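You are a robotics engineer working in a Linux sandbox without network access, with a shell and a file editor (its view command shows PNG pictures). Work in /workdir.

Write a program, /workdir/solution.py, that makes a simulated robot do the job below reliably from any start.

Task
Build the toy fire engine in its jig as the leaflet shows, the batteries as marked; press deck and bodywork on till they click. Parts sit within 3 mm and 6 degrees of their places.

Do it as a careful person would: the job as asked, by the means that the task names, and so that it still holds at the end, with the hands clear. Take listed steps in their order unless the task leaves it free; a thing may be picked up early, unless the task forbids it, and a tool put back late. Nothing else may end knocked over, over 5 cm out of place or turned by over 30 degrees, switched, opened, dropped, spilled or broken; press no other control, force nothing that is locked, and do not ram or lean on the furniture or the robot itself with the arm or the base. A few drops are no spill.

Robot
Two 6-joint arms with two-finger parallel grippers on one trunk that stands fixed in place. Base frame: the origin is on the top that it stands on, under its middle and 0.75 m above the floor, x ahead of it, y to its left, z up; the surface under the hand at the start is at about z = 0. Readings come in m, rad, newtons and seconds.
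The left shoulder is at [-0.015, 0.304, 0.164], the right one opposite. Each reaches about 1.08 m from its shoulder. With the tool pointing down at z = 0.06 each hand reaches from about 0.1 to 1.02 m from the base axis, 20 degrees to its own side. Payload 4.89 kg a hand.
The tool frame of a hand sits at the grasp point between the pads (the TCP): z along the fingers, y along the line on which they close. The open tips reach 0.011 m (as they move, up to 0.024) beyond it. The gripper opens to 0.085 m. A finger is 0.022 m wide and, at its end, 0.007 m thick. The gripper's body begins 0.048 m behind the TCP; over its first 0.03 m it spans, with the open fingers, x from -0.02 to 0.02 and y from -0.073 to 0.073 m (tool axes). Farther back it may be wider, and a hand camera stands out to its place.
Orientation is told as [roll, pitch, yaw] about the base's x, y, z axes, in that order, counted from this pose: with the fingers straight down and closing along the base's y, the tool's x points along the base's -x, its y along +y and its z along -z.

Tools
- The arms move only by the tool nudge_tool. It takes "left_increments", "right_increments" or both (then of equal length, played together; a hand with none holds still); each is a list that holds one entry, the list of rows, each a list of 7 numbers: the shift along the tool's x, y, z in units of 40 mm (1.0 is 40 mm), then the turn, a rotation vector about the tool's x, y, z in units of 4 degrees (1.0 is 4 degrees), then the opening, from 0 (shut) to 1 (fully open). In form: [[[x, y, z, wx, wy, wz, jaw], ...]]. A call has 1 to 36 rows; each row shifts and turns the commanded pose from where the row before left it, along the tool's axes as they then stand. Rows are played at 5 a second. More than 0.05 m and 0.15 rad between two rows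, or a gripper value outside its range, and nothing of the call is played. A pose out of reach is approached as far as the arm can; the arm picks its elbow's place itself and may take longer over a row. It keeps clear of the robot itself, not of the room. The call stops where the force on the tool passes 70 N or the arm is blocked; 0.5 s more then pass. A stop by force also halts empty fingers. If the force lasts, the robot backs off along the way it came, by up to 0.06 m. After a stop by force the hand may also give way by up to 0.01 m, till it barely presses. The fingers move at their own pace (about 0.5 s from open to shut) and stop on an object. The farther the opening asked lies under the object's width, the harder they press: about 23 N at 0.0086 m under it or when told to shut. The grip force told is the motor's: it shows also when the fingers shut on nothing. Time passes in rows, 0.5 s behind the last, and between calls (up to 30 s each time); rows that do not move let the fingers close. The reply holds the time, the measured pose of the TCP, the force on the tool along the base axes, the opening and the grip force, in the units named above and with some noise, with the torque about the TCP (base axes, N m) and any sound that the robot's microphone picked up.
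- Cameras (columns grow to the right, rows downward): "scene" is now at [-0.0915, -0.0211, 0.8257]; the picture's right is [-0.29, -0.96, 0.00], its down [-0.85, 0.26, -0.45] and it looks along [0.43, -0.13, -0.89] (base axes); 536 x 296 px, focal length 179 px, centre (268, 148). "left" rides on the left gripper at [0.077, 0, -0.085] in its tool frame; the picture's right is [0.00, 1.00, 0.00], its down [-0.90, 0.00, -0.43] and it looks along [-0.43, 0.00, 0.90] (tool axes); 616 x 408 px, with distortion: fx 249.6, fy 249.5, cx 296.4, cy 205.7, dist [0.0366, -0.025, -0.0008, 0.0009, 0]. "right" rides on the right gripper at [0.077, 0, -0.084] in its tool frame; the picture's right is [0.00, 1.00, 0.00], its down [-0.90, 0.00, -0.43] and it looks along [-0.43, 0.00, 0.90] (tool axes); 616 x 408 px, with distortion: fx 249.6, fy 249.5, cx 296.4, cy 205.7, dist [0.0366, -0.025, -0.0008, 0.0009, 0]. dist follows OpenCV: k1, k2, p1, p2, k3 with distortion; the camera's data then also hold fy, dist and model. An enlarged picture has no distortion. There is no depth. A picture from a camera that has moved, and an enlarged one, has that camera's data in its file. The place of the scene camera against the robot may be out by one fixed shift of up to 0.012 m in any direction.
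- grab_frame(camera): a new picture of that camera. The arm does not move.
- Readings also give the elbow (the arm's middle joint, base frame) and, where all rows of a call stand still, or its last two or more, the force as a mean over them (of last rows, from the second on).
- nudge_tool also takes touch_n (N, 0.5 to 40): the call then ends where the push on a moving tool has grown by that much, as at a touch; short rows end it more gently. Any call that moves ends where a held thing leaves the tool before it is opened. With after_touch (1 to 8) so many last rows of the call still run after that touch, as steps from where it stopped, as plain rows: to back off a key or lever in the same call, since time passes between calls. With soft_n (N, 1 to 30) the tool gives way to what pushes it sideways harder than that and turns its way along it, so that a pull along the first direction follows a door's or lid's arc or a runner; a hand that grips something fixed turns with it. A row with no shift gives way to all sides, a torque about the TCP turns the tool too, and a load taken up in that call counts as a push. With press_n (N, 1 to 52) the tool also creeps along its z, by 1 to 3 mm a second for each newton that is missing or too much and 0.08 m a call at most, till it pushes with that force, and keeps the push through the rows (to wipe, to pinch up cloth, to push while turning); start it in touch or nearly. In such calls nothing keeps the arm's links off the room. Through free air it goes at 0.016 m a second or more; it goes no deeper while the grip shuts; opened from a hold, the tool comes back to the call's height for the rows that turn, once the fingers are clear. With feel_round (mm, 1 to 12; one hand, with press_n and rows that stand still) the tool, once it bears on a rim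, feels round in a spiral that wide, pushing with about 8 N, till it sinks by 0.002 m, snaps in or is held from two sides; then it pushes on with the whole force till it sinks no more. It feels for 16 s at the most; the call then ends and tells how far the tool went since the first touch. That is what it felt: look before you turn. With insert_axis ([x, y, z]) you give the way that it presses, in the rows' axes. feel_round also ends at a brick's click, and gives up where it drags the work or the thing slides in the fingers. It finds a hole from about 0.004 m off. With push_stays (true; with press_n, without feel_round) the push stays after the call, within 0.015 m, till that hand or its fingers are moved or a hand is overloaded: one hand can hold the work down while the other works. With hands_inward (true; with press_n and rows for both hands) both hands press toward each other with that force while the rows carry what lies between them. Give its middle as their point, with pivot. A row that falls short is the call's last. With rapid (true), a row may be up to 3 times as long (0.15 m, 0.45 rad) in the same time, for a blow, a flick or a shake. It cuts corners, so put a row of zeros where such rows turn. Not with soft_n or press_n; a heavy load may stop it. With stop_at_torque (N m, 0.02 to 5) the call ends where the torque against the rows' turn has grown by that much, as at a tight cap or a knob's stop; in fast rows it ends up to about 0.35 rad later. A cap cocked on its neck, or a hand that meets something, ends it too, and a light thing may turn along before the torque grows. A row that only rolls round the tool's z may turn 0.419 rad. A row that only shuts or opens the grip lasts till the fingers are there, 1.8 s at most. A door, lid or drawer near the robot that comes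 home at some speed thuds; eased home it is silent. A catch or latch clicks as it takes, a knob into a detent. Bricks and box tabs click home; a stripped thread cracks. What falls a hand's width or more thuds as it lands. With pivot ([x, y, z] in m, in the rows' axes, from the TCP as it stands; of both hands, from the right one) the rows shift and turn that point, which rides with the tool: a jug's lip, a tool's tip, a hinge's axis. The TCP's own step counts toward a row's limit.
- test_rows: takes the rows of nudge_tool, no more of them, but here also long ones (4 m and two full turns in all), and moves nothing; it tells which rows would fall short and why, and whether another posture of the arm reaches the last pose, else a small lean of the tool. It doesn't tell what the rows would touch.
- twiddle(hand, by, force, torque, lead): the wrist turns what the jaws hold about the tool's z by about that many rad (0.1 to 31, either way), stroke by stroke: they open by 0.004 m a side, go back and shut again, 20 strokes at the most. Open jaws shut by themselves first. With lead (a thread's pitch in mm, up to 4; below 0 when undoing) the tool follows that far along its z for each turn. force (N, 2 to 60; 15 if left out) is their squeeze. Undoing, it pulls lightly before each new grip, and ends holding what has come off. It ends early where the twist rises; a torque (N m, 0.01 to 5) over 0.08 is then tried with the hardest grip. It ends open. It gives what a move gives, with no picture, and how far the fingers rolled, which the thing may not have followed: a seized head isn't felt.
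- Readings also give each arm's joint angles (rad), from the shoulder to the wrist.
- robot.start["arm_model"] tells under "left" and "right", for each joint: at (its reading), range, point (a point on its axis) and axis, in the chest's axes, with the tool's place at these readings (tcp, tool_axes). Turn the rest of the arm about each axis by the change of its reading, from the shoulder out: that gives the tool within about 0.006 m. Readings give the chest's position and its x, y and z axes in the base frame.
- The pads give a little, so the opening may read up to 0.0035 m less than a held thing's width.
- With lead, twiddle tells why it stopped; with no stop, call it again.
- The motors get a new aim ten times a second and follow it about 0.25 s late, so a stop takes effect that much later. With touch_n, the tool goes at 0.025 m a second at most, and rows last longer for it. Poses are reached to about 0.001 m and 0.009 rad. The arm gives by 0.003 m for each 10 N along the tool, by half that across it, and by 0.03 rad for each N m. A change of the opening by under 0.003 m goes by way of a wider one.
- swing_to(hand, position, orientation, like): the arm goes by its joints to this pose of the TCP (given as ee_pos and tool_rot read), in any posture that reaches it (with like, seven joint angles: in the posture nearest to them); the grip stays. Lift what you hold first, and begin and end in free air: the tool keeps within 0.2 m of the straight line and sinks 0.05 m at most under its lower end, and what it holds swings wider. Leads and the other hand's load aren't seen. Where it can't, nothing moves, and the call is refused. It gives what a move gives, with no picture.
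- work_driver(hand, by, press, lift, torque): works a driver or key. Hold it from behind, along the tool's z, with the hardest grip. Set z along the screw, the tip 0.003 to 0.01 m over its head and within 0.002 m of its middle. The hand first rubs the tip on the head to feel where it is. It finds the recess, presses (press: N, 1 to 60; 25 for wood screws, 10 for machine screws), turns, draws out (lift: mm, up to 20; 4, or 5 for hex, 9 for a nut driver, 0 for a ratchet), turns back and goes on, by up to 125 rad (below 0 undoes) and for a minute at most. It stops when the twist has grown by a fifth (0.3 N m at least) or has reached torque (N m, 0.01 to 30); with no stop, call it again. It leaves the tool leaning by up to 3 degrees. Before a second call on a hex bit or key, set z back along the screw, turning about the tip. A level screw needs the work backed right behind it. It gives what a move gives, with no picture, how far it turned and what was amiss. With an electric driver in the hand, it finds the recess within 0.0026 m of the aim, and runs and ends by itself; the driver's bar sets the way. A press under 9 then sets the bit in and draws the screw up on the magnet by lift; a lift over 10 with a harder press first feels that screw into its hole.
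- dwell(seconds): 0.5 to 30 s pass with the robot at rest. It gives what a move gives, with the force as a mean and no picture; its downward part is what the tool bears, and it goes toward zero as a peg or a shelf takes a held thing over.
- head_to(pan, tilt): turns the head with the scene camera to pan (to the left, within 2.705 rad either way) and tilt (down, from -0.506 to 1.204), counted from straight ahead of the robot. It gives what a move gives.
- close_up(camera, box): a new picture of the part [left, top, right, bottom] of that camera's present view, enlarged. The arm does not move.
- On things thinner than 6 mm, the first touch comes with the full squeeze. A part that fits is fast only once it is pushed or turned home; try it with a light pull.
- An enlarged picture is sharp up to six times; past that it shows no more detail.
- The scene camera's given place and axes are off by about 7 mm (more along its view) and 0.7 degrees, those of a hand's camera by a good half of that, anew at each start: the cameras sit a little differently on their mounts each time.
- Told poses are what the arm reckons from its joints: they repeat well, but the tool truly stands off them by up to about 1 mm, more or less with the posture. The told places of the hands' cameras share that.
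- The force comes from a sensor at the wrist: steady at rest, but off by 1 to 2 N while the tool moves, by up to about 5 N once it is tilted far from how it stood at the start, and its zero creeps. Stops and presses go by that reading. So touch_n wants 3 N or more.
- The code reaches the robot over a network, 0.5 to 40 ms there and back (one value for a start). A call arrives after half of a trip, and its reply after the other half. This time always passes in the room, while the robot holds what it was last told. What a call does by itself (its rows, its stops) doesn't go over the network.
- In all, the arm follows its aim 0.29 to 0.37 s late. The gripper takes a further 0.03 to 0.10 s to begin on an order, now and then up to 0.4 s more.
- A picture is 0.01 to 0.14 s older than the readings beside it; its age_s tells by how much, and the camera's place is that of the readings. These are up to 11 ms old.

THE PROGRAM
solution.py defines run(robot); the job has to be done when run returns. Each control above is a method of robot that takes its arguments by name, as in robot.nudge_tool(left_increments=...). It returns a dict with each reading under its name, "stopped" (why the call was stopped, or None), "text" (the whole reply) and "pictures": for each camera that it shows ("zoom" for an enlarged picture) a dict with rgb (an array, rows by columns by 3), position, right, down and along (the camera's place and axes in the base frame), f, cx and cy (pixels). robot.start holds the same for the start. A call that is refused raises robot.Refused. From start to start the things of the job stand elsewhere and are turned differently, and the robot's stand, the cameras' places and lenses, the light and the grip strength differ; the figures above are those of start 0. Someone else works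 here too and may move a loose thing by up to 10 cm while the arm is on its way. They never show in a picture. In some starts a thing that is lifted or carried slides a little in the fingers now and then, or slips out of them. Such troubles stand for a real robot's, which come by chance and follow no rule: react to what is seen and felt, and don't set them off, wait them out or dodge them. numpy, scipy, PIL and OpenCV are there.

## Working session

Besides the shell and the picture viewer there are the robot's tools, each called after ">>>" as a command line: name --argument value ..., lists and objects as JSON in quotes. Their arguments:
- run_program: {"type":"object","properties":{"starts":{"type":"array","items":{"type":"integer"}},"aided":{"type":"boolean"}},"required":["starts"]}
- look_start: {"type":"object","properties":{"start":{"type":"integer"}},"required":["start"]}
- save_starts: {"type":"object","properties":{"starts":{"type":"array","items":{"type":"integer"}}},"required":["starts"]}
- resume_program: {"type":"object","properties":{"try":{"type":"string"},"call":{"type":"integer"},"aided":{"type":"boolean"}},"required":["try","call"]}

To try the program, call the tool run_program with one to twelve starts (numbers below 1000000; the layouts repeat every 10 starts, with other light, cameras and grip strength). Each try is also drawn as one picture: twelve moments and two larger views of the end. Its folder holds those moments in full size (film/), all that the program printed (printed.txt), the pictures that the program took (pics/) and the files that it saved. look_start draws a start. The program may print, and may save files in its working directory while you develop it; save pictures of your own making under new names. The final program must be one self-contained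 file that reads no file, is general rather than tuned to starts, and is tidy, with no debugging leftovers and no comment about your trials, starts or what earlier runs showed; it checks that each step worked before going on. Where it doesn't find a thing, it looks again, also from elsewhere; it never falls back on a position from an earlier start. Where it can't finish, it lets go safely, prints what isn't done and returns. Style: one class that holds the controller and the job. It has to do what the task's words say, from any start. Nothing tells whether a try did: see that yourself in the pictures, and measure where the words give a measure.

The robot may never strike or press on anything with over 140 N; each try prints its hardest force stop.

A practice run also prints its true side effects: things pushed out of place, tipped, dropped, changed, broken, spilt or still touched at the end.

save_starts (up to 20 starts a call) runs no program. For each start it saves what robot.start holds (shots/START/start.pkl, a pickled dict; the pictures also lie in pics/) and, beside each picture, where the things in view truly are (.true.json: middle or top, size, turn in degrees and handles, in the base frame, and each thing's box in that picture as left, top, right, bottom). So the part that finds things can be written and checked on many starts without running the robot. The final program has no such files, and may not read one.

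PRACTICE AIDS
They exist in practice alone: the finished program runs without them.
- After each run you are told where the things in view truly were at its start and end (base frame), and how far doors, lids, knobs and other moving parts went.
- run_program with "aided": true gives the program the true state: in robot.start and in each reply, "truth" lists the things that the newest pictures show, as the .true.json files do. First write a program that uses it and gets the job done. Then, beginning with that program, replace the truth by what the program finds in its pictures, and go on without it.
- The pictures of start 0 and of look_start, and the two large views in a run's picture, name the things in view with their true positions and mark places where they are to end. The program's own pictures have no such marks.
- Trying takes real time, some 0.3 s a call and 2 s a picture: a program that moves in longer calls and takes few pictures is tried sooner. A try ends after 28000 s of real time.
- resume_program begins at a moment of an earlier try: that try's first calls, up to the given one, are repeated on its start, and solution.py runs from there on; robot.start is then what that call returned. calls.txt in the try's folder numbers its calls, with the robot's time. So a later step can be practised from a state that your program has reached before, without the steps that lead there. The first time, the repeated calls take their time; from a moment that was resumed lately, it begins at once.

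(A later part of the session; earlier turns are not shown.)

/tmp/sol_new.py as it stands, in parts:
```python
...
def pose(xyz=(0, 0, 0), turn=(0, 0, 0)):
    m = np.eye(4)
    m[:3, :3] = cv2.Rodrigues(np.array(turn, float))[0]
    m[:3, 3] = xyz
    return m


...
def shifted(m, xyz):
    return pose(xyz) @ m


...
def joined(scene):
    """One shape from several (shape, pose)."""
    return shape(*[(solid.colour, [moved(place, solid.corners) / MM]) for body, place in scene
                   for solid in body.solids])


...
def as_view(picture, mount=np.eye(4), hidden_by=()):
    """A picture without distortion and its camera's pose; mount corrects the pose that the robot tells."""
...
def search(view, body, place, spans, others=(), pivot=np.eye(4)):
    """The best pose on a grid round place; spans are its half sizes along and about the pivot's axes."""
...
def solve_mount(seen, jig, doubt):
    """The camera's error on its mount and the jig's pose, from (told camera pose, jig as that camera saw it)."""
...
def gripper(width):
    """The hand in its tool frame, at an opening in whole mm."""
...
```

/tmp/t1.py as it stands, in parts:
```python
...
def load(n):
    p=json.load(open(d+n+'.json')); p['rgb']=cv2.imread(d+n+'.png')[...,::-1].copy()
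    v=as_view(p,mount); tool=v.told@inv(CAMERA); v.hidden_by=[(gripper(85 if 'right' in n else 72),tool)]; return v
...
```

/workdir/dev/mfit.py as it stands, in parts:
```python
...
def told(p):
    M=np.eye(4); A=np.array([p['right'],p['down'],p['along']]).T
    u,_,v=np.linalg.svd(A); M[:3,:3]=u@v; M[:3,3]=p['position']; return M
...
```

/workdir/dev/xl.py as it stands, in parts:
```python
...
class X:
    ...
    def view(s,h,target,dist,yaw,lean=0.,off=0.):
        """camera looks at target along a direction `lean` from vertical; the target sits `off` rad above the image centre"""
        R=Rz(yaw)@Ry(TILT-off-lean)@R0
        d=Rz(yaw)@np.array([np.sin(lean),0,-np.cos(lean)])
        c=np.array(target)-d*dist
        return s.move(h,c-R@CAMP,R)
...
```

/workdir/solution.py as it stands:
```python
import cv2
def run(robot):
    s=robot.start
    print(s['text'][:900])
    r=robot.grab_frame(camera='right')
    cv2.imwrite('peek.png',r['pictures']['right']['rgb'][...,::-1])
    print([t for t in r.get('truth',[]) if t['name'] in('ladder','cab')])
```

>>> resume_program --try "042_start224" --call 48 --aided true

```text
start 224: the program ran to its end; ended at 100 s after 1 calls; force stops 0; side effects: fe ladder is still touched; picture: runs/045_start224/film.png
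truly, at the start (base frame, m): chassis middle [0.179, 0.112, 0.015], turned 78.0 degrees; wheel axle middle [0.259, 0.176, 0.022], turned -12.0 degrees; wheel axle middle [0.453, 0.227, 0.022], turned -55.0 degrees; wheel axle middle [0.374, -0.092, 0.022], turned 177.0 degrees; drive gearbox middle [0.16, -0.119, 0.011], turned 85.0 degrees; penlight battery middle [0.46, -0.107, 0.012], turned -6.0 degrees; penlight battery middle [0.455, -0.153, 0.012], turned -6.0 degrees; bench seat middle [0.468, -0.616, 0.017], turned 167.0 degrees; hose reel middle [0.21, -0.262, 0.01], turned -176.0 degrees; hose reel middle [0.46, 0.018, 0.01], turned 165.0 degrees; deck middle [0.354, -0.63, 0.018], turned -84.0 degrees; cab middle [0.413, -0.356, 0.029], turned 37.0 degrees; light bar middle [0.384, -0.273, 0.008], turned -99.0 degrees; turntable middle [0.446, -0.713, 0.012], turned -110.0 degrees; ladder middle [0.488, -0.383, 0.006], turned -90.0 degrees; wheel rest middle [0.365, 0.055, 0.005], turned -90.0 degrees
truly, at the end (base frame, m): chassis middle [0.179, 0.112, 0.015], turned 78.0 degrees; wheel axle middle [0.259, 0.176, 0.022], turned -12.0 degrees; wheel axle middle [0.453, 0.227, 0.022], turned -55.0 degrees; wheel axle middle [0.374, -0.092, 0.022], turned 177.0 degrees; drive gearbox middle [0.16, -0.119, 0.011], turned 85.0 degrees; penlight battery middle [0.46, -0.107, 0.012], turned -6.0 degrees; penlight battery middle [0.455, -0.153, 0.012], turned -6.0 degrees; bench seat middle [0.468, -0.616, 0.017], turned 167.0 degrees; hose reel middle [0.21, -0.262, 0.01], turned -176.0 degrees; hose reel middle [0.46, 0.018, 0.01], turned 165.0 degrees; deck middle [0.354, -0.63, 0.018], turned -84.0 degrees; cab middle [0.407, -0.409, 0.029], turned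 41.0 degrees; light bar middle [0.384, -0.273, 0.008], turned -99.0 degrees; tank body middle [0.086, -0.622, 0.029], turned 111.0 degrees; ladder middle [0.456, -0.485, 0.052], turned -90.0 degrees; carton of ladders middle [0.65, -0.72, 0.055], turned -92.0 degrees
t: 100.0
left_ee_pos: [-0.25, 0.7034, 0.3597]
left_tool_rot: [0.0, 0.0, 2.4]
left_force: [0.0, 0.3, 0.3]
left_mean force: [0.06, 0.47, 0.04]
left_moment: [-0.04, -0.01, -0.01]
left_grip_width: 0.0853
left_grasp_force: 0.0
left_joint angles: [-2.726, -0.222, 0.0, 1.733, 1.511, 1.571, -0.326]
left_elbow: [0.148, 0.3891, 0.5788]
right_ee_pos: [0.4557, -0.5711, 0.0675]
right_tool_rot: [0.0, 0.534, -1.571]
right_force: [-0.6, -0.4, 2.0]
right_mean force: [-0.52, -1.08, 1.47]
right_moment: [0.15, -0.05, -0.04]
right_grip_width: 0.026
right_grasp_force: 37.4
right_joint angles: [-0.888, 0.194, 0.0, 2.114, 1.876, 1.244, 0.609]
right_elbow: [0.1171, -0.4789, 0.581]
right joints allow a turn about the tool's z of: [2.443, -3.665]
chest position: [0.0, -0.0001, 0.164]
chest axes: [[1.0, 0.0, 0.0], [0.0, 1.0, 0.0], [0.0, 0.0, 1.0]]
head pan, tilt: [-0.433, 1.115]
[{'name': 'cab', 'centre': [0.407, -0.409, 0.029], 'size': [0.062, 0.056, 0.058], 'yaw': 41.0, 'tilt': 0, 'foot_top_z': [0.0, 0.059]}, {'name': 'ladder', 'centre': [0.456, -0.485, 0.052], 'size': [0.164, 0.026, 0.012], 'yaw': -90.0, 'tilt': 5, 'foot_top_z': [0.038, 0.065]}]
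```

```bash
cd /workdir; cp final_v3.py solution.py; grep -n -A22 "^def recognise(" src/*.py | cut -d- -f3- ; grep -n -A22 "^def recognise_moved" src/*.py | cut -d- -f3-; grep -n -A10 "^def share_in_sight" src/*.py | cut -d- -f3-; cat > /tmp/nb.py <<'E'
import glob,re,collections
rows=[]
for f in sorted(glob.glob('/workdir/runs/0[34][0-9]_start*/log.txt')):
    if int(f.split('/')[-2][:3])<33: continue
    kind=None
    for l in open(f):
        m=re.match(r'  PICK (\w+)',l)
        if m: kind=m[1]
        m=re.match(r'   rec (\d+) (\w+) (\(.*?\)) -> (\(.*?\)) q (\S+)',l)
        if m and m[2]!=kind: rows.append((float(m[5]),f.split('/')[-2],m[1],m[2],m[3],m[4]))
print(len(rows)); 
for t in (.1,.15,.2,.25,.3,.35,.45): print(t,sum(r[0]<t for r in rows))
for r in sorted(rows)[:40]: print(r)
E
python /tmp/nb.py
```

```text
src/d_find.py:147:def recognise(view, kind, place, others=(), shift=12 * MM, all_ways=True):
    """The pose near place at which a thing at rest fits the picture best, and how well (0 to 1)."""
    body, ways = SHAPES[kind], LOOKS[kind][2]
    turn = 0 if kind == 'reel' else min(PI / ways if ways > 2 else 1, .012 / (body.high - body.low).max() + .03)
    sway = .05 if kind == 'axle' else 0

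    def refined(start, shift):
        upright = inv(start) @ flat(*start[:3, 3], yaw_of(start))
        start = search(view, body, start, (shift, shift, 0, 0, 0, turn * bool(shift)), others, upright)
        return fit([view], body, start, (5 * MM, 5 * MM, (2 if sway else .4) * MM, sway, 0, turn), others, upright)

    found = [refined(flat(*place[:3, 3], 2 * PI * way / ways) @ shifted(place, -place[:3, 3]), shift)
             for way in range(ways if all_ways else 1)]
    found += [refined(start, 0) for near, _ in found for start in rungs_off(kind, near)]
    return ranked(found, [view], body, others)[0]


def crosswise(view, body, place, others):
    """How much the picture bears out of those edges that fix a part along its length."""
    view = coarser(view, place, .7)
    edges = visible_edges(view, body, place, others)
    if len(edges.weight) < 8:
        return 0.
src/d_find.py:174:def recognise_moved(view, kind, place, others, all_ways):
    """Like recognise, for a part that may have been moved: the sides of a long one fit anywhere along its length."""
    found = [recognise(view, kind, place @ flat(slide * MM), others, all_ways=all_ways)
             for slide in (0, *[24, -24, 48, -48, 72, -72, 96, -96] * int(is_long(kind)))]
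    lead = [crosswise(view, SHAPES[kind], place, others) if quality > .3 else 0 for place, quality in found]
    clear = [index for index, (_, quality) in enumerate(found) if quality > .42 and lead[index] > lead[0] + 3]
    return found[max(clear, key=lead.__getitem__, default=0)]


def relief(scene):
    """For each cell of the bench, how high a scene of (shape, pose) stands there."""
    heights = np.zeros(BENCH_CELLS, np.float32)
    solids = [moved(place, solid.corners) for body, place in scene for solid in body.solids]
    for points in sorted(solids, key=lambda points: points[:, 2].max()):
        cells = (points[:, :2] - BENCH_CORNER)[:, ::-1] / CELL
        cv2.fillConvexPoly(heights, cv2.convexHull(np.round(cells).astype(np.int32)), points[:, 2].max())
    return cv2.erode(heights, np.ones((3, 3)))


def sampled(picture, at):
    return cv2.remap(picture, at.astype(np.float32), None, cv2.INTER_LINEAR)


src/c_vision.py:177:def share_in_sight(view, body, place):
    points = moved(place, body.outline)
    pixels = project(view, points)
    clear = cast(view, view.hidden_by, pixels)[0] > moved(inv(view.camera), points)[:, 2]
    return np.mean(in_frame(view, pixels) & clear)


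def solve_mount(seen, jig, doubt):
    """The camera's error on its mount and the jig's pose, from (told camera pose, jig as that camera saw it)."""
    def misfit(x):
        errors = [inv(jig @ flat(*x[6:8], 0, x[8])) @ told @ twist(x[:6]) @ local for told, local in seen]
129
0.1 0
0.15 0
0.2 0
0.25 0
0.3 0
0.35 0
0.45 10
(0.37, '035_start181', '110', 'lightbar', '(120.0,-30.0,0.0 y-150.0)', '(120.4,-30.4,0.0 y-149.9)')
(0.4, '033_start174', '84', 'battery', '(458.9,-107.0,5.0 y-6.1)', '(459.7,-107.6,5.0 y-4.2)')
(0.4, '041_start211', '143', 'lightbar', '(120.0,-54.0,0.0 y-120.0)', '(121.7,-54.2,0.0 y-121.4)')
(0.43, '035_start181', '88', 'lightbar', '(120.0,-30.0,0.0 y-150.0)', '(120.1,-29.3,-0.0 y-150.2)')
(0.43, '039_start181', '117', 'lightbar', '(120.0,-30.0,0.0 y-150.0)', '(120.0,-28.6,-0.0 y-149.8)')
(0.43, '039_start181', '88', 'lightbar', '(120.0,-30.0,0.0 y-150.0)', '(120.2,-28.7,-0.0 y-149.9)')
(0.44, '033_start174', '392', 'lightbar', '(384.1,-273.7,-0.0 y81.6)', '(383.9,-272.9,0.0 y80.2)')
(0.44, '035_start184', '372', 'lightbar', '(384.0,-273.2,-0.0 y81.1)', '(384.1,-273.0,0.0 y80.7)')
(0.44, '039_start191', '119', 'lightbar', '(120.0,-30.0,0.0 y-150.0)', '(120.0,-29.5,0.0 y-150.2)')
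(0.44, '041_start214', '344', 'lightbar', '(382.0,-273.4,0.0 y81.6)', '(383.7,-272.6,0.0 y80.0)')
(0.45, '033_start171', '64', 'lightbar', '(120.0,-30.0,0.0 y30.0)', '(121.1,-28.6,0.0 y29.1)')
(0.45, '035_start183', '380', 'lightbar', '(290.0,-167.9,0.0 y84.2)', '(290.4,-166.9,0.0 y84.3)')
(0.46, '033_start173', '525', 'lightbar', '(291.7,-168.4,-0.0 y84.0)', '(291.1,-168.5,-0.0 y85.1)')
(0.46, '035_start188', '55', 'seat', '(196.4,-242.2,0.0 y89.9)', '(195.5,-242.8,-0.0 y89.5)')
(0.46, '041_start213', '304', 'lightbar', '(291.6,-168.1,-0.0 y83.7)', '(291.6,-167.5,-0.0 y84.7)')
(0.46, '041_start215', '134', 'seat', '(383.0,86.9,-0.0 y35.6)', '(382.1,84.7,0.0 y34.0)')
(0.47, '033_start174', '84', 'battery', '(454.8,-152.7,5.0 y-5.9)', '(455.6,-153.0,5.0 y-3.6)')
(0.47, '033_start174', '84', 'lightbar', '(383.3,-274.5,-0.0 y81.7)', '(384.1,-273.7,-0.0 y81.6)')
(0.47, '035_start185', '214', 'reel', '(201.2,-34.1,0.0 y0.0)', '(202.1,-34.0,0.0 y-0.0)')
(0.47, '035_start188', '89', 'seat', '(195.5,-242.8,-0.0 y89.5)', '(195.4,-242.8,-0.1 y89.9)')
(0.47, '041_start218', '55', 'seat', '(195.5,-242.8,-0.0 y90.1)', '(196.3,-241.9,-0.1 y89.7)')
(0.48, '033_start175', '215', 'reel', '(202.5,-33.4,0.0 y0.0)', '(202.7,-33.4,0.0 y0.0)')
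(0.48, '033_start178', '55', 'seat', '(195.7,-242.8,-0.0 y90.1)', '(195.3,-242.0,-0.0 y89.6)')
(0.48, '041_start215', '134', 'lightbar', '(188.6,176.0,-0.0 y83.0)', '(188.3,174.6,0.0 y83.1)')
(0.49, '033_start174', '172', 'battery', '(455.6,-153.0,5.0 y-3.6)', '(456.1,-153.8,5.0 y-6.8)')
(0.51, '035_start180', '51', 'reel', '(284.5,-52.0,-0.0 y0.0)', '(282.3,-52.0,-0.0 y0.0)')
(0.52, '035_start180', '73', 'reel', '(465.2,-287.7,0.0 y-0.0)', '(466.6,-287.4,-0.1 y-0.0)')
(0.52, '041_start211', '118', 'seat', '(166.1,-114.9,-0.0 y-46.0)', '(165.3,-115.2,-0.0 y-44.1)')
(0.53, '041_start210', '51', 'reel', '(282.6,-52.3,-0.0 y0.0)', '(283.1,-52.5,0.0 y-0.0)')
(0.54, '033_start174', '84', 'reel', '(209.3,-261.0,0.0 y0.0)', '(210.5,-263.1,0.0 y0.0)')
(0.54, '035_start184', '198', 'reel', '(460.3,17.3,0.0 y0.0)', '(460.0,17.7,-0.0 y-0.0)')
(0.54, '035_start187', '256', 'reel', '(208.6,-703.1,0.0 y0.0)', '(208.1,-704.5,0.0 y-0.0)')
(0.54, '039_start191', '119', 'reel', '(378.8,-89.9,0.1 y86.3)', '(378.9,-89.6,0.1 y86.3)')
(0.54, '041_start210', '73', 'reel', '(466.8,-287.8,0.0 y-0.0)', '(466.8,-288.1,-0.1 y0.0)')
(0.54, '041_start217', '252', 'reel', '(209.1,-703.2,0.0 y-0.0)', '(208.5,-703.3,0.0 y-0.0)')
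(0.55, '033_start170', '73', 'reel', '(465.4,-287.3,0.0 y0.0)', '(467.0,-287.5,-0.0 y-0.0)')
(0.55, '037_start200', '73', 'reel', '(466.1,-286.6,-0.0 y0.0)', '(467.1,-287.3,-0.0 y-0.0)')
(0.55, '039_start181', '117', 'reel', '(319.6,-97.4,-0.0 y-0.0)', '(319.6,-97.5,-0.0 y0.0)')
(0.56, '035_start184', '242', 'seat', '(468.9,-616.4,-0.0 y167.1)', '(468.1,-616.7,-0.0 y166.2)')
(0.56, '040_start200', '76', 'reel', '(466.1,-286.6,-0.0 y0.0)', '(467.3,-287.5,-0.0 y0.0)')
```

```bash
cd /workdir; sed -n 1,50p runs/041_start215/log.txt | grep -v "identify\|nudge" | cut -c1-150; grep -h "calibrate" runs/041_start21*/log.txt | cut -c1-120
```

```text
4 grab_frame right
8 close_up left
   fit 8 engine d [0.6, 0.2, 5.9] [0.1, -0.5, -0.0] q 0.60
   fit 8 engine d [-0.5, -0.1, 5.8] [-0.1, 0.6, -0.0] q 0.51
11 close_up left
   fit 11 engine d [1.6, -0.8, 4.4] [0.1, -0.5, 0.0] q 0.62
   fit 11 engine d [-3.4, 0.8, 4.5] [-0.1, 0.6, 0.0] q 0.56
14 close_up left
   fit 14 engine d [0.2, -1.2, 6.8] [-0.3, -0.3, -0.1] q 0.62
   fit 14 engine d [-0.3, 1.2, 6.9] [0.3, 0.2, -0.1] q 0.56
17 close_up left
   fit 17 engine d [-3.7, 0.4, 5.3] [0.3, -0.0, 0.1] q 0.63
   fit 17 engine d [3.7, -0.5, 5.3] [-0.3, 0.0, 0.1] q 0.56
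20 close_up left
   fit 20 engine d [-2.2, 0.3, 5.0] [-0.2, -0.1, 0.0] q 0.61
   fit 20 engine d [2.2, -0.3, 5.0] [0.3, 0.1, 0.0] q 0.55
  calibrate left True [4.3, 2.1, 5.1] [0.04, 0.42, 0.09] (275.8,120.1,0.0 y-89.9)
23 grab_frame left
26 grab_frame left
29 grab_frame left
32 grab_frame left
37 close_up right
   fit 37 engine d [0.2, -0.3, 0.1] [-0.2, -0.1, -0.3] q 0.34
40 close_up right
   fit 40 engine d [0.8, -0.1, 0.4] [-0.2, 0.2, 0.3] q 0.30
43 close_up right
   fit 43 engine d [-3.4, -0.6, 14.5] [-0.9, -0.1, 0.2] q 0.59
46 close_up right
   fit 46 engine d [-9.6, -2.6, 16.0] [0.0, -0.3, -0.3] q 0.64
49 close_up right
  calibrate right True [-1.6, -5.3, -3.3] [0.25, -0.06, 0.04] (275.2,-280.2,0.0 y-90.0)
  calibrate left True [0.6, 2.3, -2.3] [-0.07, -0.16, 0.05] (275.2,-280.2,0.0 y-90.0)
  calibrate right True [-0.9, -0.8, -6.7] [0.11, 0.31, 0.19] (275.6,-280.7,0.0 y-90.0)
  calibrate left True [-3.8, 1.2, 1.5] [0.05, -0.05, -0.12] (275.6,-280.7,0.0 y-90.0)
  calibrate right True [-1.6, 1.6, 5.3] [-0.16, -0.1, -0.14] (274.8,-580.3,0.0 y-90.1)
  calibrate left True [3.6, 3.5, -1.7] [0.37, 0.23, -0.05] (276.3,19.7,0.0 y-90.0)
  calibrate right True [-0.3, 0.0, -1.6] [-0.06, 0.26, -0.09] (276.3,19.7,0.0 y-90.0)
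  calibrate right True [-4.0, -0.3, -0.5] [0.0, -0.06, 0.02] (274.6,-279.6,0.0 y-90.0)
  calibrate left True [-1.6, -0.2, -5.0] [0.08, -0.28, 0.36] (274.6,-279.6,0.0 y-90.0)
  calibrate left True [4.3, 2.1, 5.1] [0.04, 0.42, 0.09] (275.8,120.1,0.0 y-89.9)
  calibrate right True [3.2, 0.9, 11.8] [-0.2, -0.3, -0.34] (275.8,120.1,0.0 y-89.9)
  calibrate right True [0.8, -0.5, -0.2] [-0.12, 0.19, -0.18] (274.6,-279.7,0.0 y-90.1)
  calibrate right True [-0.9, -3.7, -1.9] [0.1, -0.25, 0.03] (274.9,-480.1,0.0 y-89.9)
  calibrate left True [0.2, 0.8, 1.2] [0.04, 0.19, -0.12] (274.9,-480.1,0.0 y-89.9)
  calibrate right True [-3.8, 3.9, 2.6] [-0.24, -0.08, 0.01] (275.4,-280.1,0.0 y-90.0)
  calibrate left True [-0.0, -0.4, 1.5] [0.44, -0.11, 0.05] (275.4,-280.1,0.0 y-90.0)
  calibrate right True [1.3, 2.3, 3.2] [-0.03, 0.1, -0.14] (275.0,-580.4,0.0 y-90.1)
```

View /workdir/runs/041_start215/fit_066.png

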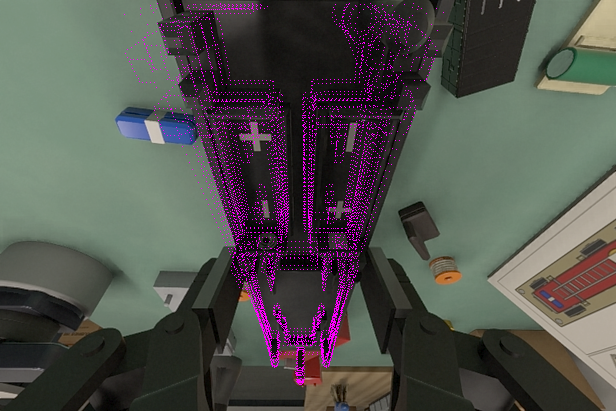

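```bash
cd /workdir; cat src/c_vision.py; sed -n 120,146p src/d_find.py
```

```text
# ---------------------------------------------------------------- fitting shapes to pictures

def tone(rgb):
    """Brightness and two hues on a log scale, so that steps do not depend on exposure or colour cast."""
    mix = np.array([[.33, 1.4, 0], [.34, -1.4, -.7], [.33, 0, .7]], np.float32)
    return np.log(np.asarray(rgb, np.float32) + 16) @ mix


def as_view(picture, mount=np.eye(4), hidden_by=()):
    """A picture without distortion and its camera's pose; mount corrects the pose that the robot tells."""
    rgb, f = np.asarray(picture['rgb']), picture['f']
    centre = np.array([picture['cx'], picture['cy']]) - .5
    if picture.get('dist') is not None:
        lens, pinhole = (np.array([[f, 0, centre[0]], [0, fy, centre[1]], [0, 0, 1]])
                         for fy in (picture.get('fy', f), f))
        maps = cv2.initUndistortRectifyMap(lens, np.array(picture['dist']), None, pinhole, rgb.shape[1::-1],
                                           cv2.CV_32FC1)
        rgb = cv2.remap(rgb, *maps, cv2.INTER_LINEAR, borderMode=cv2.BORDER_REPLICATE)
    u, _, v = np.linalg.svd(np.array([picture['right'], picture['down'], picture['along']]).T)
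    told = pose(picture['position'])
    told[:3, :3] = u @ v
    return Record(rgb=rgb, tone=cv2.GaussianBlur(tone(rgb), (0, 0), .7), f=f, centre=centre, told=told,
                  size=np.array(rgb.shape[1::-1]), camera=told @ mount, hidden_by=list(hidden_by))


def coarser(view, place, pixel):
    """The view shrunk till a pixel spans so many mm at place; never enlarged."""
    scale = norm(place[:3, 3] - view.camera[:3, 3]) / view.f / (pixel * MM)
    if scale > .9:
        return view
    small = cv2.resize(view.rgb, None, fx=scale, fy=scale, interpolation=cv2.INTER_AREA)
    return Record(**dict(vars(view), rgb=small, tone=cv2.GaussianBlur(tone(small), (0, 0), .6), f=view.f * scale,
                         centre=(view.centre + .5) * scale - .5, size=np.array(small.shape[1::-1])))


def project(view, points):
    seen = moved(inv(view.camera), points)
    return view.f * seen[..., :2] / np.maximum(seen[..., 2:], 1e-3) + view.centre


def in_frame(view, pixels, border=3):
    return ((pixels >= border) & (pixels <= view.size - 1 - border)).all(-1)


def cast(view, scene, pixels):
    """Depth and expected colour at these pixels, in a scene of (shape, pose) on the mat."""
    rays = np.column_stack([(pixels - view.centre) / view.f, np.ones(len(pixels))])
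    depth = np.full(len(rays), np.inf)
    colour = np.tile(np.array(MAT, float), (len(rays), 1))
    for body, place in scene:
        local = inv(place) @ view.camera
        way = rays @ local[:3, :3].T
        for solid in body.solids:
            seen = (solid.corners - local[:3, 3]) @ local[:3, :3]
            seen = seen[:, :2] / np.maximum(seen[:, 2:], 1e-3)
            near = np.flatnonzero(((rays[:, :2] >= seen.min(0)) & (rays[:, :2] <= seen.max(0))).all(1))
            if not len(near):
                continue
            normals = solid.planes[:, :3]
            slope = way[near] @ normals.T + 1e-12
            t = -(normals @ local[:3, 3] + solid.planes[:, 3]) / slope
            entry = np.where(slope < 0, t, -1)
            face, entry = entry.argmax(1), entry.max(1)
            hit = (entry > 0) & (entry < np.where(slope > 0, t, np.inf).min(1)) & (entry < depth[near])
            depth[near[hit]] = entry[hit]
            shade = .55 + .45 * np.clip(normals[face[hit]] @ place[2, :3], -.3, 1)
            colour[near[hit]] = np.outer(shade, solid.colour)
    return depth, colour


def visible_edges(view, body, place, others=(), spacing=4.):
    """Points on the edges that the camera should see, each with its direction and its expected colour step."""
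    a, b = body.edges.transpose(1, 0, 2)
    facing = np.einsum('ekj,ej->ek', body.flanks, moved(inv(place), view.camera[:3, 3]) - a) > 0
    sharp = body.flanks.prod(1).sum(1) < .92
    a, b = body.edges[(facing[:, 0] != facing[:, 1]) | (sharp & facing.all(1))].transpose(1, 0, 2)
    span = project(view, moved(place, b)) - project(view, moved(place, a))
    length = norm(span, axis=1) + 1e-9
    count = np.clip(np.round(length / spacing), 1, 300).astype(int)
    of = np.repeat(np.arange(len(a)), count)
    along = (np.arange(len(of)) - (np.cumsum(count) - count)[of] + .5) / count[of]
    points = a[of] + (b - a)[of] * along[:, None]
    pixels = project(view, moved(place, points))
    depth = moved(inv(view.camera) @ place, points)[:, 2]
    inside = (depth > .03) & in_frame(view, pixels)
    of, points, pixels, depth = of[inside], points[inside], pixels[inside], depth[inside]
    across = (span / length[:, None])[of] @ QUARTER
    nearest, colour = cast(view, [(body, place), *others],
                           np.concatenate([pixels + k * across for k in (-.8, 0, .8)]))
    nearest = np.minimum(nearest.reshape(3, -1)[1], cast(view, view.hidden_by, pixels)[0])
    colour = tone(colour).reshape(3, -1, 3)
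    step = colour[2] - colour[0]
    contrast = norm(step, axis=1)
    weight = np.minimum(1, length / count / spacing)[of] * np.minimum(1, contrast / .5)
    keep = (nearest > depth - .3 * MM) & (contrast > .15)
    ways = np.array([(1, 1, 1), (-.8, .8, .8)])[:1 + (body.solids[0].colour == GLOSS), None]
    return Record(points=points[keep], across=across[keep], weight=weight[keep],
                  steps=ways * step[keep] / contrast[keep, None])


def edge_profiles(view, edges, place, reach):
    """How strongly the picture steps as expected, at each whole pixel from -reach to reach across the edges."""
    line = (project(view, moved(place, edges.points))[:, None]
            + np.arange(-reach - 1, reach + 2)[:, None] * edges.across[:, None])
    total = sum(cv2.remap(view.tone, (line + k * edges.across[:, None] @ QUARTER).astype(np.float32), None,
                          cv2.INTER_LINEAR, borderMode=cv2.BORDER_REPLICATE) for k in (-1.5, 0, 1.5))
    return np.einsum('nkc,snc->snk', total[:, 2:] - total[:, :-2], edges.steps).max(0) / 3


def edge_offsets(view, edges, place, reach):
    """For each edge point, how far off (pixels) the matching step lies and how clear it is (0 to 1)."""
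    g = edge_profiles(view, edges, place, reach + 1)
    offsets = np.arange(-reach, reach + 1)
    left, mid, right = g[:, :-2], g[:, 1:-1], g[:, 2:]
    clear = np.where((mid >= left) & (mid > right) & (mid > .04), mid / (np.abs(mid) + .15), 0)
    at = np.arange(len(g)), (clear * np.exp(-(offsets / reach) ** 2)).argmax(1)
    fraction = .5 * (left - right)[at] / np.minimum((left - 2 * mid + right)[at], -1e-6)
    return offsets[at[1]] + np.clip(fraction, -1, 1), clear[at]


def edge_slopes(view, edges, place, frame):
    """Pixels that each edge point moves across its edge, for a shift along or a turn about the frame's axes."""
    seen, frame = moved(inv(view.camera) @ place, edges.points), inv(view.camera) @ frame
    g = np.column_stack([edges.across, -(edges.across * seen[:, :2]).sum(1) / seen[:, 2]]) * view.f / seen[:, 2:]
    return np.hstack([g @ frame[:3, :3], np.cross(seen - frame[:3, 3], g) @ frame[:3, :3]])


def search(view, body, place, spans, others=(), pivot=np.eye(4)):
    """The best pose on a grid round place; spans are its half sizes along and about the pivot's axes."""
    view = coarser(view, place, 1.)
    edges = visible_edges(view, body, place, others)
    if len(edges.weight) < 8:
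        return place
    slopes = edge_slopes(view, edges, place, place @ pivot)
    travel = np.abs(slopes).max(0) * spans
    steps = np.array(list(itertools.product(*[span * np.linspace(-1, 1, 2 * min(int(pixels / 1.5), 10) + 1)
                                              if pixels >= 1.5 else [0.] for span, pixels in zip(spans, travel)])))
    reach = int(travel.sum()) + 2
    g = np.maximum(edge_profiles(view, edges, place, reach), 0)
    g = cv2.blur(g / (g + .15), (3, 1)) * edges.weight[:, None]
    score = sum(row[np.round(steps @ slope).astype(int) + reach] for row, slope in zip(g, slopes))
    return place @ pivot @ twist(steps[np.argmax(score)]) @ inv(pivot)


def robust_step(slopes, offsets, weight, reach, spread, so_far):
    """Least squares that ignores stray edges and keeps within the spread of where the fit began."""
    step, stiff = np.zeros(len(spread)), np.diag(1 / (np.array(spread, float) + 1e-7) ** 2)
    for _ in range(5):
        w = weight / (1 + ((offsets - slopes @ step) / (.6 * reach)) ** 2) ** 2
        step = np.linalg.solve(slopes.T @ (slopes * w[:, None]) + 4 * stiff,
                               slopes.T @ (w * offsets) - 4 * stiff @ so_far)
    return step


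def fit(views, body, place, spread, others=(), pivot=np.eye(4), pixels=(1., .5, .25)):
    """The pose refined from coarse to fine, and the share of its edges that the pictures bear out."""
    so_far, shares = np.zeros(6), []
    for pixel in pixels:
        levels = [coarser(view, place, pixel) for view in views]
        levels = [(level, visible_edges(level, body, place, others)) for level in levels]
        levels = [(level, edges) for level, edges in levels if len(edges.weight) >= 8]
        if not levels:
            return place, 0.
        for reach in (3, 2, 2):
            found = [(*edge_offsets(level, edges, place, reach), edge_slopes(level, edges, place, place @ pivot),
                      edges.weight) for level, edges in levels]
            offsets, clear, slopes, weight = map(np.concatenate, zip(*found))
            step = robust_step(slopes, offsets, weight * clear, reach, spread, so_far)
            so_far += step
            place = place @ pivot @ twist(step) @ inv(pivot)
        shares.append(np.average(clear * np.exp(-(offsets - slopes @ step) ** 2 / 2), weights=weight))
    return place, float(np.mean(shares))


def share_in_sight(view, body, place):
    points = moved(place, body.outline)
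    pixels = project(view, points)
    clear = cast(view, view.hidden_by, pixels)[0] > moved(inv(view.camera), points)[:, 2]
    return np.mean(in_frame(view, pixels) & clear)


def solve_mount(seen, jig, doubt):
    """The camera's error on its mount and the jig's pose, from (told camera pose, jig as that camera saw it)."""
    def misfit(x):
        errors = [inv(jig @ flat(*x[6:8], 0, x[8])) @ told @ twist(x[:6]) @ local for told, local in seen]
        return np.concatenate([*[np.append(e[:3, 3] / (.5 * MM), turn_of(e) / (.015, .002, .001)) for e in errors],
                               x[:3] / .005, x[3:6] / .004, x[6:] / doubt])

    x = least_squares(misfit, np.zeros(9), x_scale=.01).x
    return twist(x[:6]), jig @ flat(*x[6:8], 0, x[8])
    for yaw in yaws:
        inside, rim = stencil(kind, flat(yaw=yaw) @ lie)
        scores.append(cv2.filter2D(own[crop], -1, inside, borderType=cv2.BORDER_CONSTANT)
                      - cv2.filter2D(.8 * own[crop] + .4 * foreign[crop], -1, rim, borderType=cv2.BORDER_CONSTANT))
    best, heading, points, found = np.max(scores, 0) * zone[crop], yaws[np.argmax(scores, 0)], BENCH[crop], []
    while len(found) < most and best.max() > .2:
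        at = np.unravel_index(best.argmax(), best.shape)
        found.append((float(best[at]), flat(*points[at], 0, heading[at]) @ lie))
        best[norm(points - points[at], axis=-1) < .45 * length] = 0
    return found


def ranked(found, views, body, others):
    """Several (pose, quality) of a thing, first the one that accounts for the most edges in the pictures; in
    doubt, an upright one."""
    def evidence(place, quality):
        amount = sum(visible_edges(view, body, place, others).weight.sum() for view in views)
        return quality + max(quality - .3, 0) * amount * (1.2 if place[2, 2] > .8 else 1)

    return sorted(found, key=lambda entry: -evidence(*entry))


def rungs_off(kind, place):
    """The poses that look nearly the same as this one."""
    return [place @ flat(x * MM) for x in (-26, -13, 13, 26) if kind == 'ladder']
```

```bash
cd /workdir; export OMP_NUM_THREADS=1 OPENBLAS_NUM_THREADS=1; cat > dev/cal.py <<'E'
import sys,glob,pickle,re,types
src=''.join(open(f).read() for f in sorted(glob.glob('/workdir/src/*.py'))); exec(src)
def old(view,body,place):
    return fit([view], body, search(view, body, place, (.018, .018, 0, 0, 0, .04)),(.01, .01, .01, .02, .02, .03), pixels=(2, 1, .5))
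def new(view,body,place):
    return max((old(view,body,shifted(place,view.camera[:3,2]*far)) for far in (0,.012,-.012)),key=lambda e:e[1])
rng=np.random.default_rng(1)
for d in sys.argv[1:]:
    pics=[pickle.load(open(f,'rb')) for f in sorted(glob.glob(d+'/pic_*.pkl'))]
    for hand in ('left','right'):
        P=[p for p in pics if p['hand']==hand and p['mount'] is None and p['pic']['f']!=pics[0]['pic']['f'] and p['pic'].get('dist') is None and p['jig'] is not None]
        after=[p for p in pics if p['hand']==hand and p['mount'] is not None]
        if not P or not after: continue
        jig=after[0]['jig']; body=joined([(SHAPES[p.kind],p.pose) for p in P[0]['built'].values()])
        def solve(f,extra,limit,rel):
            seen=[]
            for p in P:
                v=as_view(p['pic'],np.eye(4),[(gripper(round(p['width'])),p['tool'])]); v.told=v.told@inv(extra); v.camera=v.told
                pl,q=f(v,body,jig); seen.append((q,v.told,inv(v.told)@pl,pl[2,3]))
            qs=[round(s[0],2) for s in seen]
            seen=[s[1:3] for s in seen if s[0]>max(limit,rel*max(qs)) and abs(s[3])<.03]
            if len(seen)<2: return None,qs
            return inv(extra)@solve_mount(seen,jig,.002)[0],qs
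        ref,qs=solve(new,np.eye(4),.33,.7)
        print(d[-3:],hand,len(P),'logged',np.round(after[0]['mount'][:3,3]/MM,1),'new',np.round(ref[:3,3]/MM,1),qs,flush=True)
        for z in (-18,-12,12,18):
            extra=pose(np.array([*rng.normal(0,3,2),z])*MM)@inv(ref); out=[]
            for f,rel in ((old,0),(new,.7)):
                m,qs=solve(f,extra,.33,rel); out.append(('FAIL' if m is None else np.round((m-ref)[:3,3]/MM,1).tolist(),qs))
            print('   ',z,'old',*out[0],' new',*out[1],flush=True)
E
(timeout 560 python dev/cal.py runs/041_start215 runs/041_start212 > /tmp/c1.txt 2>&1 &  timeout 560 python dev/cal.py runs/041_start213 runs/041_start218 > /tmp/c2.txt 2>&1; wait); cat /tmp/c1.txt /tmp/c2.txt
```

```text
215 left 5 logged [4.3 2.1 5.1] new [4.3 2.1 5.1] [0.61, 0.62, 0.62, 0.63, 0.61]
    -18 old [2.1, -0.9, 11.2] [0.31, 0.3, 0.61, 0.34, 0.34]  new [-0.1, 0.0, 0.1] [0.61, 0.62, 0.62, 0.63, 0.61]
    -12 old [-0.2, 0.1, 0.0] [0.61, 0.61, 0.62, 0.63, 0.61]  new [-0.2, 0.1, 0.0] [0.61, 0.62, 0.62, 0.63, 0.61]
    12 old [-0.2, 0.2, -0.0] [0.55, 0.63, 0.62, 0.63, 0.61]  new [-0.2, 0.2, -0.0] [0.61, 0.63, 0.62, 0.63, 0.61]
    18 old [-4.3, -2.9, -6.0] [0.32, 0.33, 0.6, 0.32, 0.61]  new [-0.1, 0.3, 0.0] [0.62, 0.62, 0.62, 0.63, 0.61]
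215 right 5 logged [ 3.2  0.9 11.8] new [-0.6  0.4 15.9] [0.62, 0.63, 0.59, 0.64, 0.64]
    -18 old [10.3, 0.3, 19.3] [0.3, 0.34, 0.33, 0.34, 0.34]  new [-0.1, -0.2, 0.1] [0.62, 0.63, 0.58, 0.64, 0.64]
    -12 old [-2.1, -0.4, 2.2] [0.34, 0.63, 0.53, 0.64, 0.64]  new [-0.0, -0.2, 0.1] [0.62, 0.63, 0.59, 0.64, 0.64]
    12 old [-0.0, -0.1, 0.0] [0.62, 0.63, 0.59, 0.64, 0.64]  new [-0.0, -0.1, 0.0] [0.62, 0.63, 0.59, 0.64, 0.64]
    18 old [2.9, 5.0, -5.9] [0.34, 0.29, 0.59, 0.33, 0.6]  new [-0.0, -0.2, 0.0] [0.62, 0.63, 0.59, 0.64, 0.64]
212 right 5 logged [-1.6  1.6  5.3] new [-1.6  1.7  5.3] [0.62, 0.62, 0.6, 0.64, 0.63]
    -18 old [-3.4, -4.9, 12.7] [0.34, 0.6, 0.34, 0.32, 0.31]  new [0.1, -0.2, 0.1] [0.61, 0.61, 0.6, 0.64, 0.63]
    -12 old [0.0, -0.2, 0.1] [0.31, 0.62, 0.6, 0.64, 0.63]  new [0.1, -0.2, 0.1] [0.61, 0.62, 0.61, 0.64, 0.63]
    12 old [0.0, 0.0, 0.0] [0.62, 0.62, 0.6, 0.64, 0.63]  new [0.0, 0.0, 0.0] [0.62, 0.62, 0.6, 0.64, 0.63]
    18 old [-4.5, 7.7, -11.4] [0.31, 0.33, 0.61, 0.33, 0.3]  new [0.0, -0.0, 0.0] [0.61, 0.62, 0.61, 0.64, 0.63]
213 left 5 logged [ 3.6  3.5 -1.7] new [ 3.6  3.5 -1.7] [0.61, 0.61, 0.62, 0.62, 0.61]
    -18 old FAIL [0.31, 0.32, 0.61, 0.32, 0.3]  new [-0.1, 0.4, 0.0] [0.6, 0.61, 0.61, 0.62, 0.61]
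    -12 old [-0.2, 0.4, 0.0] [0.3, 0.61, 0.62, 0.62, 0.6]  new [-0.1, 0.4, 0.0] [0.6, 0.61, 0.62, 0.62, 0.61]
    12 old [-0.1, 0.5, -0.0] [0.6, 0.62, 0.62, 0.64, 0.6]  new [-0.1, 0.5, 0.0] [0.6, 0.62, 0.62, 0.64, 0.61]
    18 old [0.4, 1.1, -7.1] [0.33, 0.33, 0.61, 0.65, 0.61]  new [-0.1, 0.5, -0.0] [0.61, 0.61, 0.61, 0.66, 0.61]
213 right 5 logged [-0.3  0.  -1.6] new [-0.3  0.  -1.6] [0.63, 0.63, 0.63, 0.64, 0.65]
    -18 old [24.7, 13.2, 21.3] [0.33, 0.33, 0.61, 0.31, 0.31]  new [-0.1, -0.1, 0.1] [0.62, 0.62, 0.63, 0.64, 0.65]
    -12 old [-0.1, -0.1, 0.0] [0.62, 0.62, 0.62, 0.64, 0.64]  new [-0.1, -0.1, 0.0] [0.62, 0.62, 0.63, 0.64, 0.65]
    12 old [-0.1, 0.2, -0.0] [0.63, 0.62, 0.63, 0.64, 0.64]  new [-0.1, 0.2, 0.0] [0.63, 0.63, 0.63, 0.64, 0.64]
    18 old [-4.1, 1.6, -11.0] [0.34, 0.34, 0.63, 0.33, 0.64]  new [-0.1, 0.1, -0.0] [0.62, 0.63, 0.63, 0.65, 0.64]
218 left 5 logged [-0.  -0.4  1.5] new [-0.  -0.4  1.5] [0.61, 0.63, 0.57, 0.62, 0.61]
    -18 old [0.6, 0.7, 0.3] [0.58, 0.31, 0.54, 0.31, 0.55]  new [0.1, 0.3, 0.0] [0.6, 0.61, 0.56, 0.61, 0.61]
    -12 old [0.1, 0.3, 0.0] [0.6, 0.62, 0.57, 0.61, 0.6]  new [0.0, 0.3, 0.0] [0.6, 0.62, 0.57, 0.62, 0.61]
    12 old [0.0, 0.4, -0.0] [0.61, 0.63, 0.57, 0.62, 0.61]  new [0.0, 0.4, -0.0] [0.61, 0.63, 0.57, 0.62, 0.61]
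    18 old [0.3, -1.0, -0.3] [0.3, 0.62, 0.57, 0.32, 0.33]  new [-0.0, 0.4, -0.0] [0.6, 0.62, 0.57, 0.61, 0.61]
218 right 5 logged [-3.8  3.9  2.6] new [-3.8  3.9  2.6] [0.6, 0.62, 0.6, 0.63, 0.62]
    -18 old [4.8, -1.1, 6.8] [0.27, 0.61, 0.6, 0.32, 0.33]  new [0.0, -0.1, 0.1] [0.59, 0.63, 0.6, 0.62, 0.62]
    -12 old [-0.1, -0.2, 0.1] [0.3, 0.62, 0.6, 0.62, 0.62]  new [0.0, -0.2, 0.0] [0.6, 0.62, 0.6, 0.62, 0.62]
    12 old [0.0, 0.1, 0.0] [0.6, 0.63, 0.59, 0.63, 0.62]  new [0.0, 0.1, 0.0] [0.6, 0.63, 0.6, 0.63, 0.62]
    18 old [-4.2, 0.5, -4.3] [0.31, 0.34, 0.58, 0.64, 0.62]  new [-0.1, 0.2, -0.2] [0.6, 0.63, 0.6, 0.64, 0.62]
```

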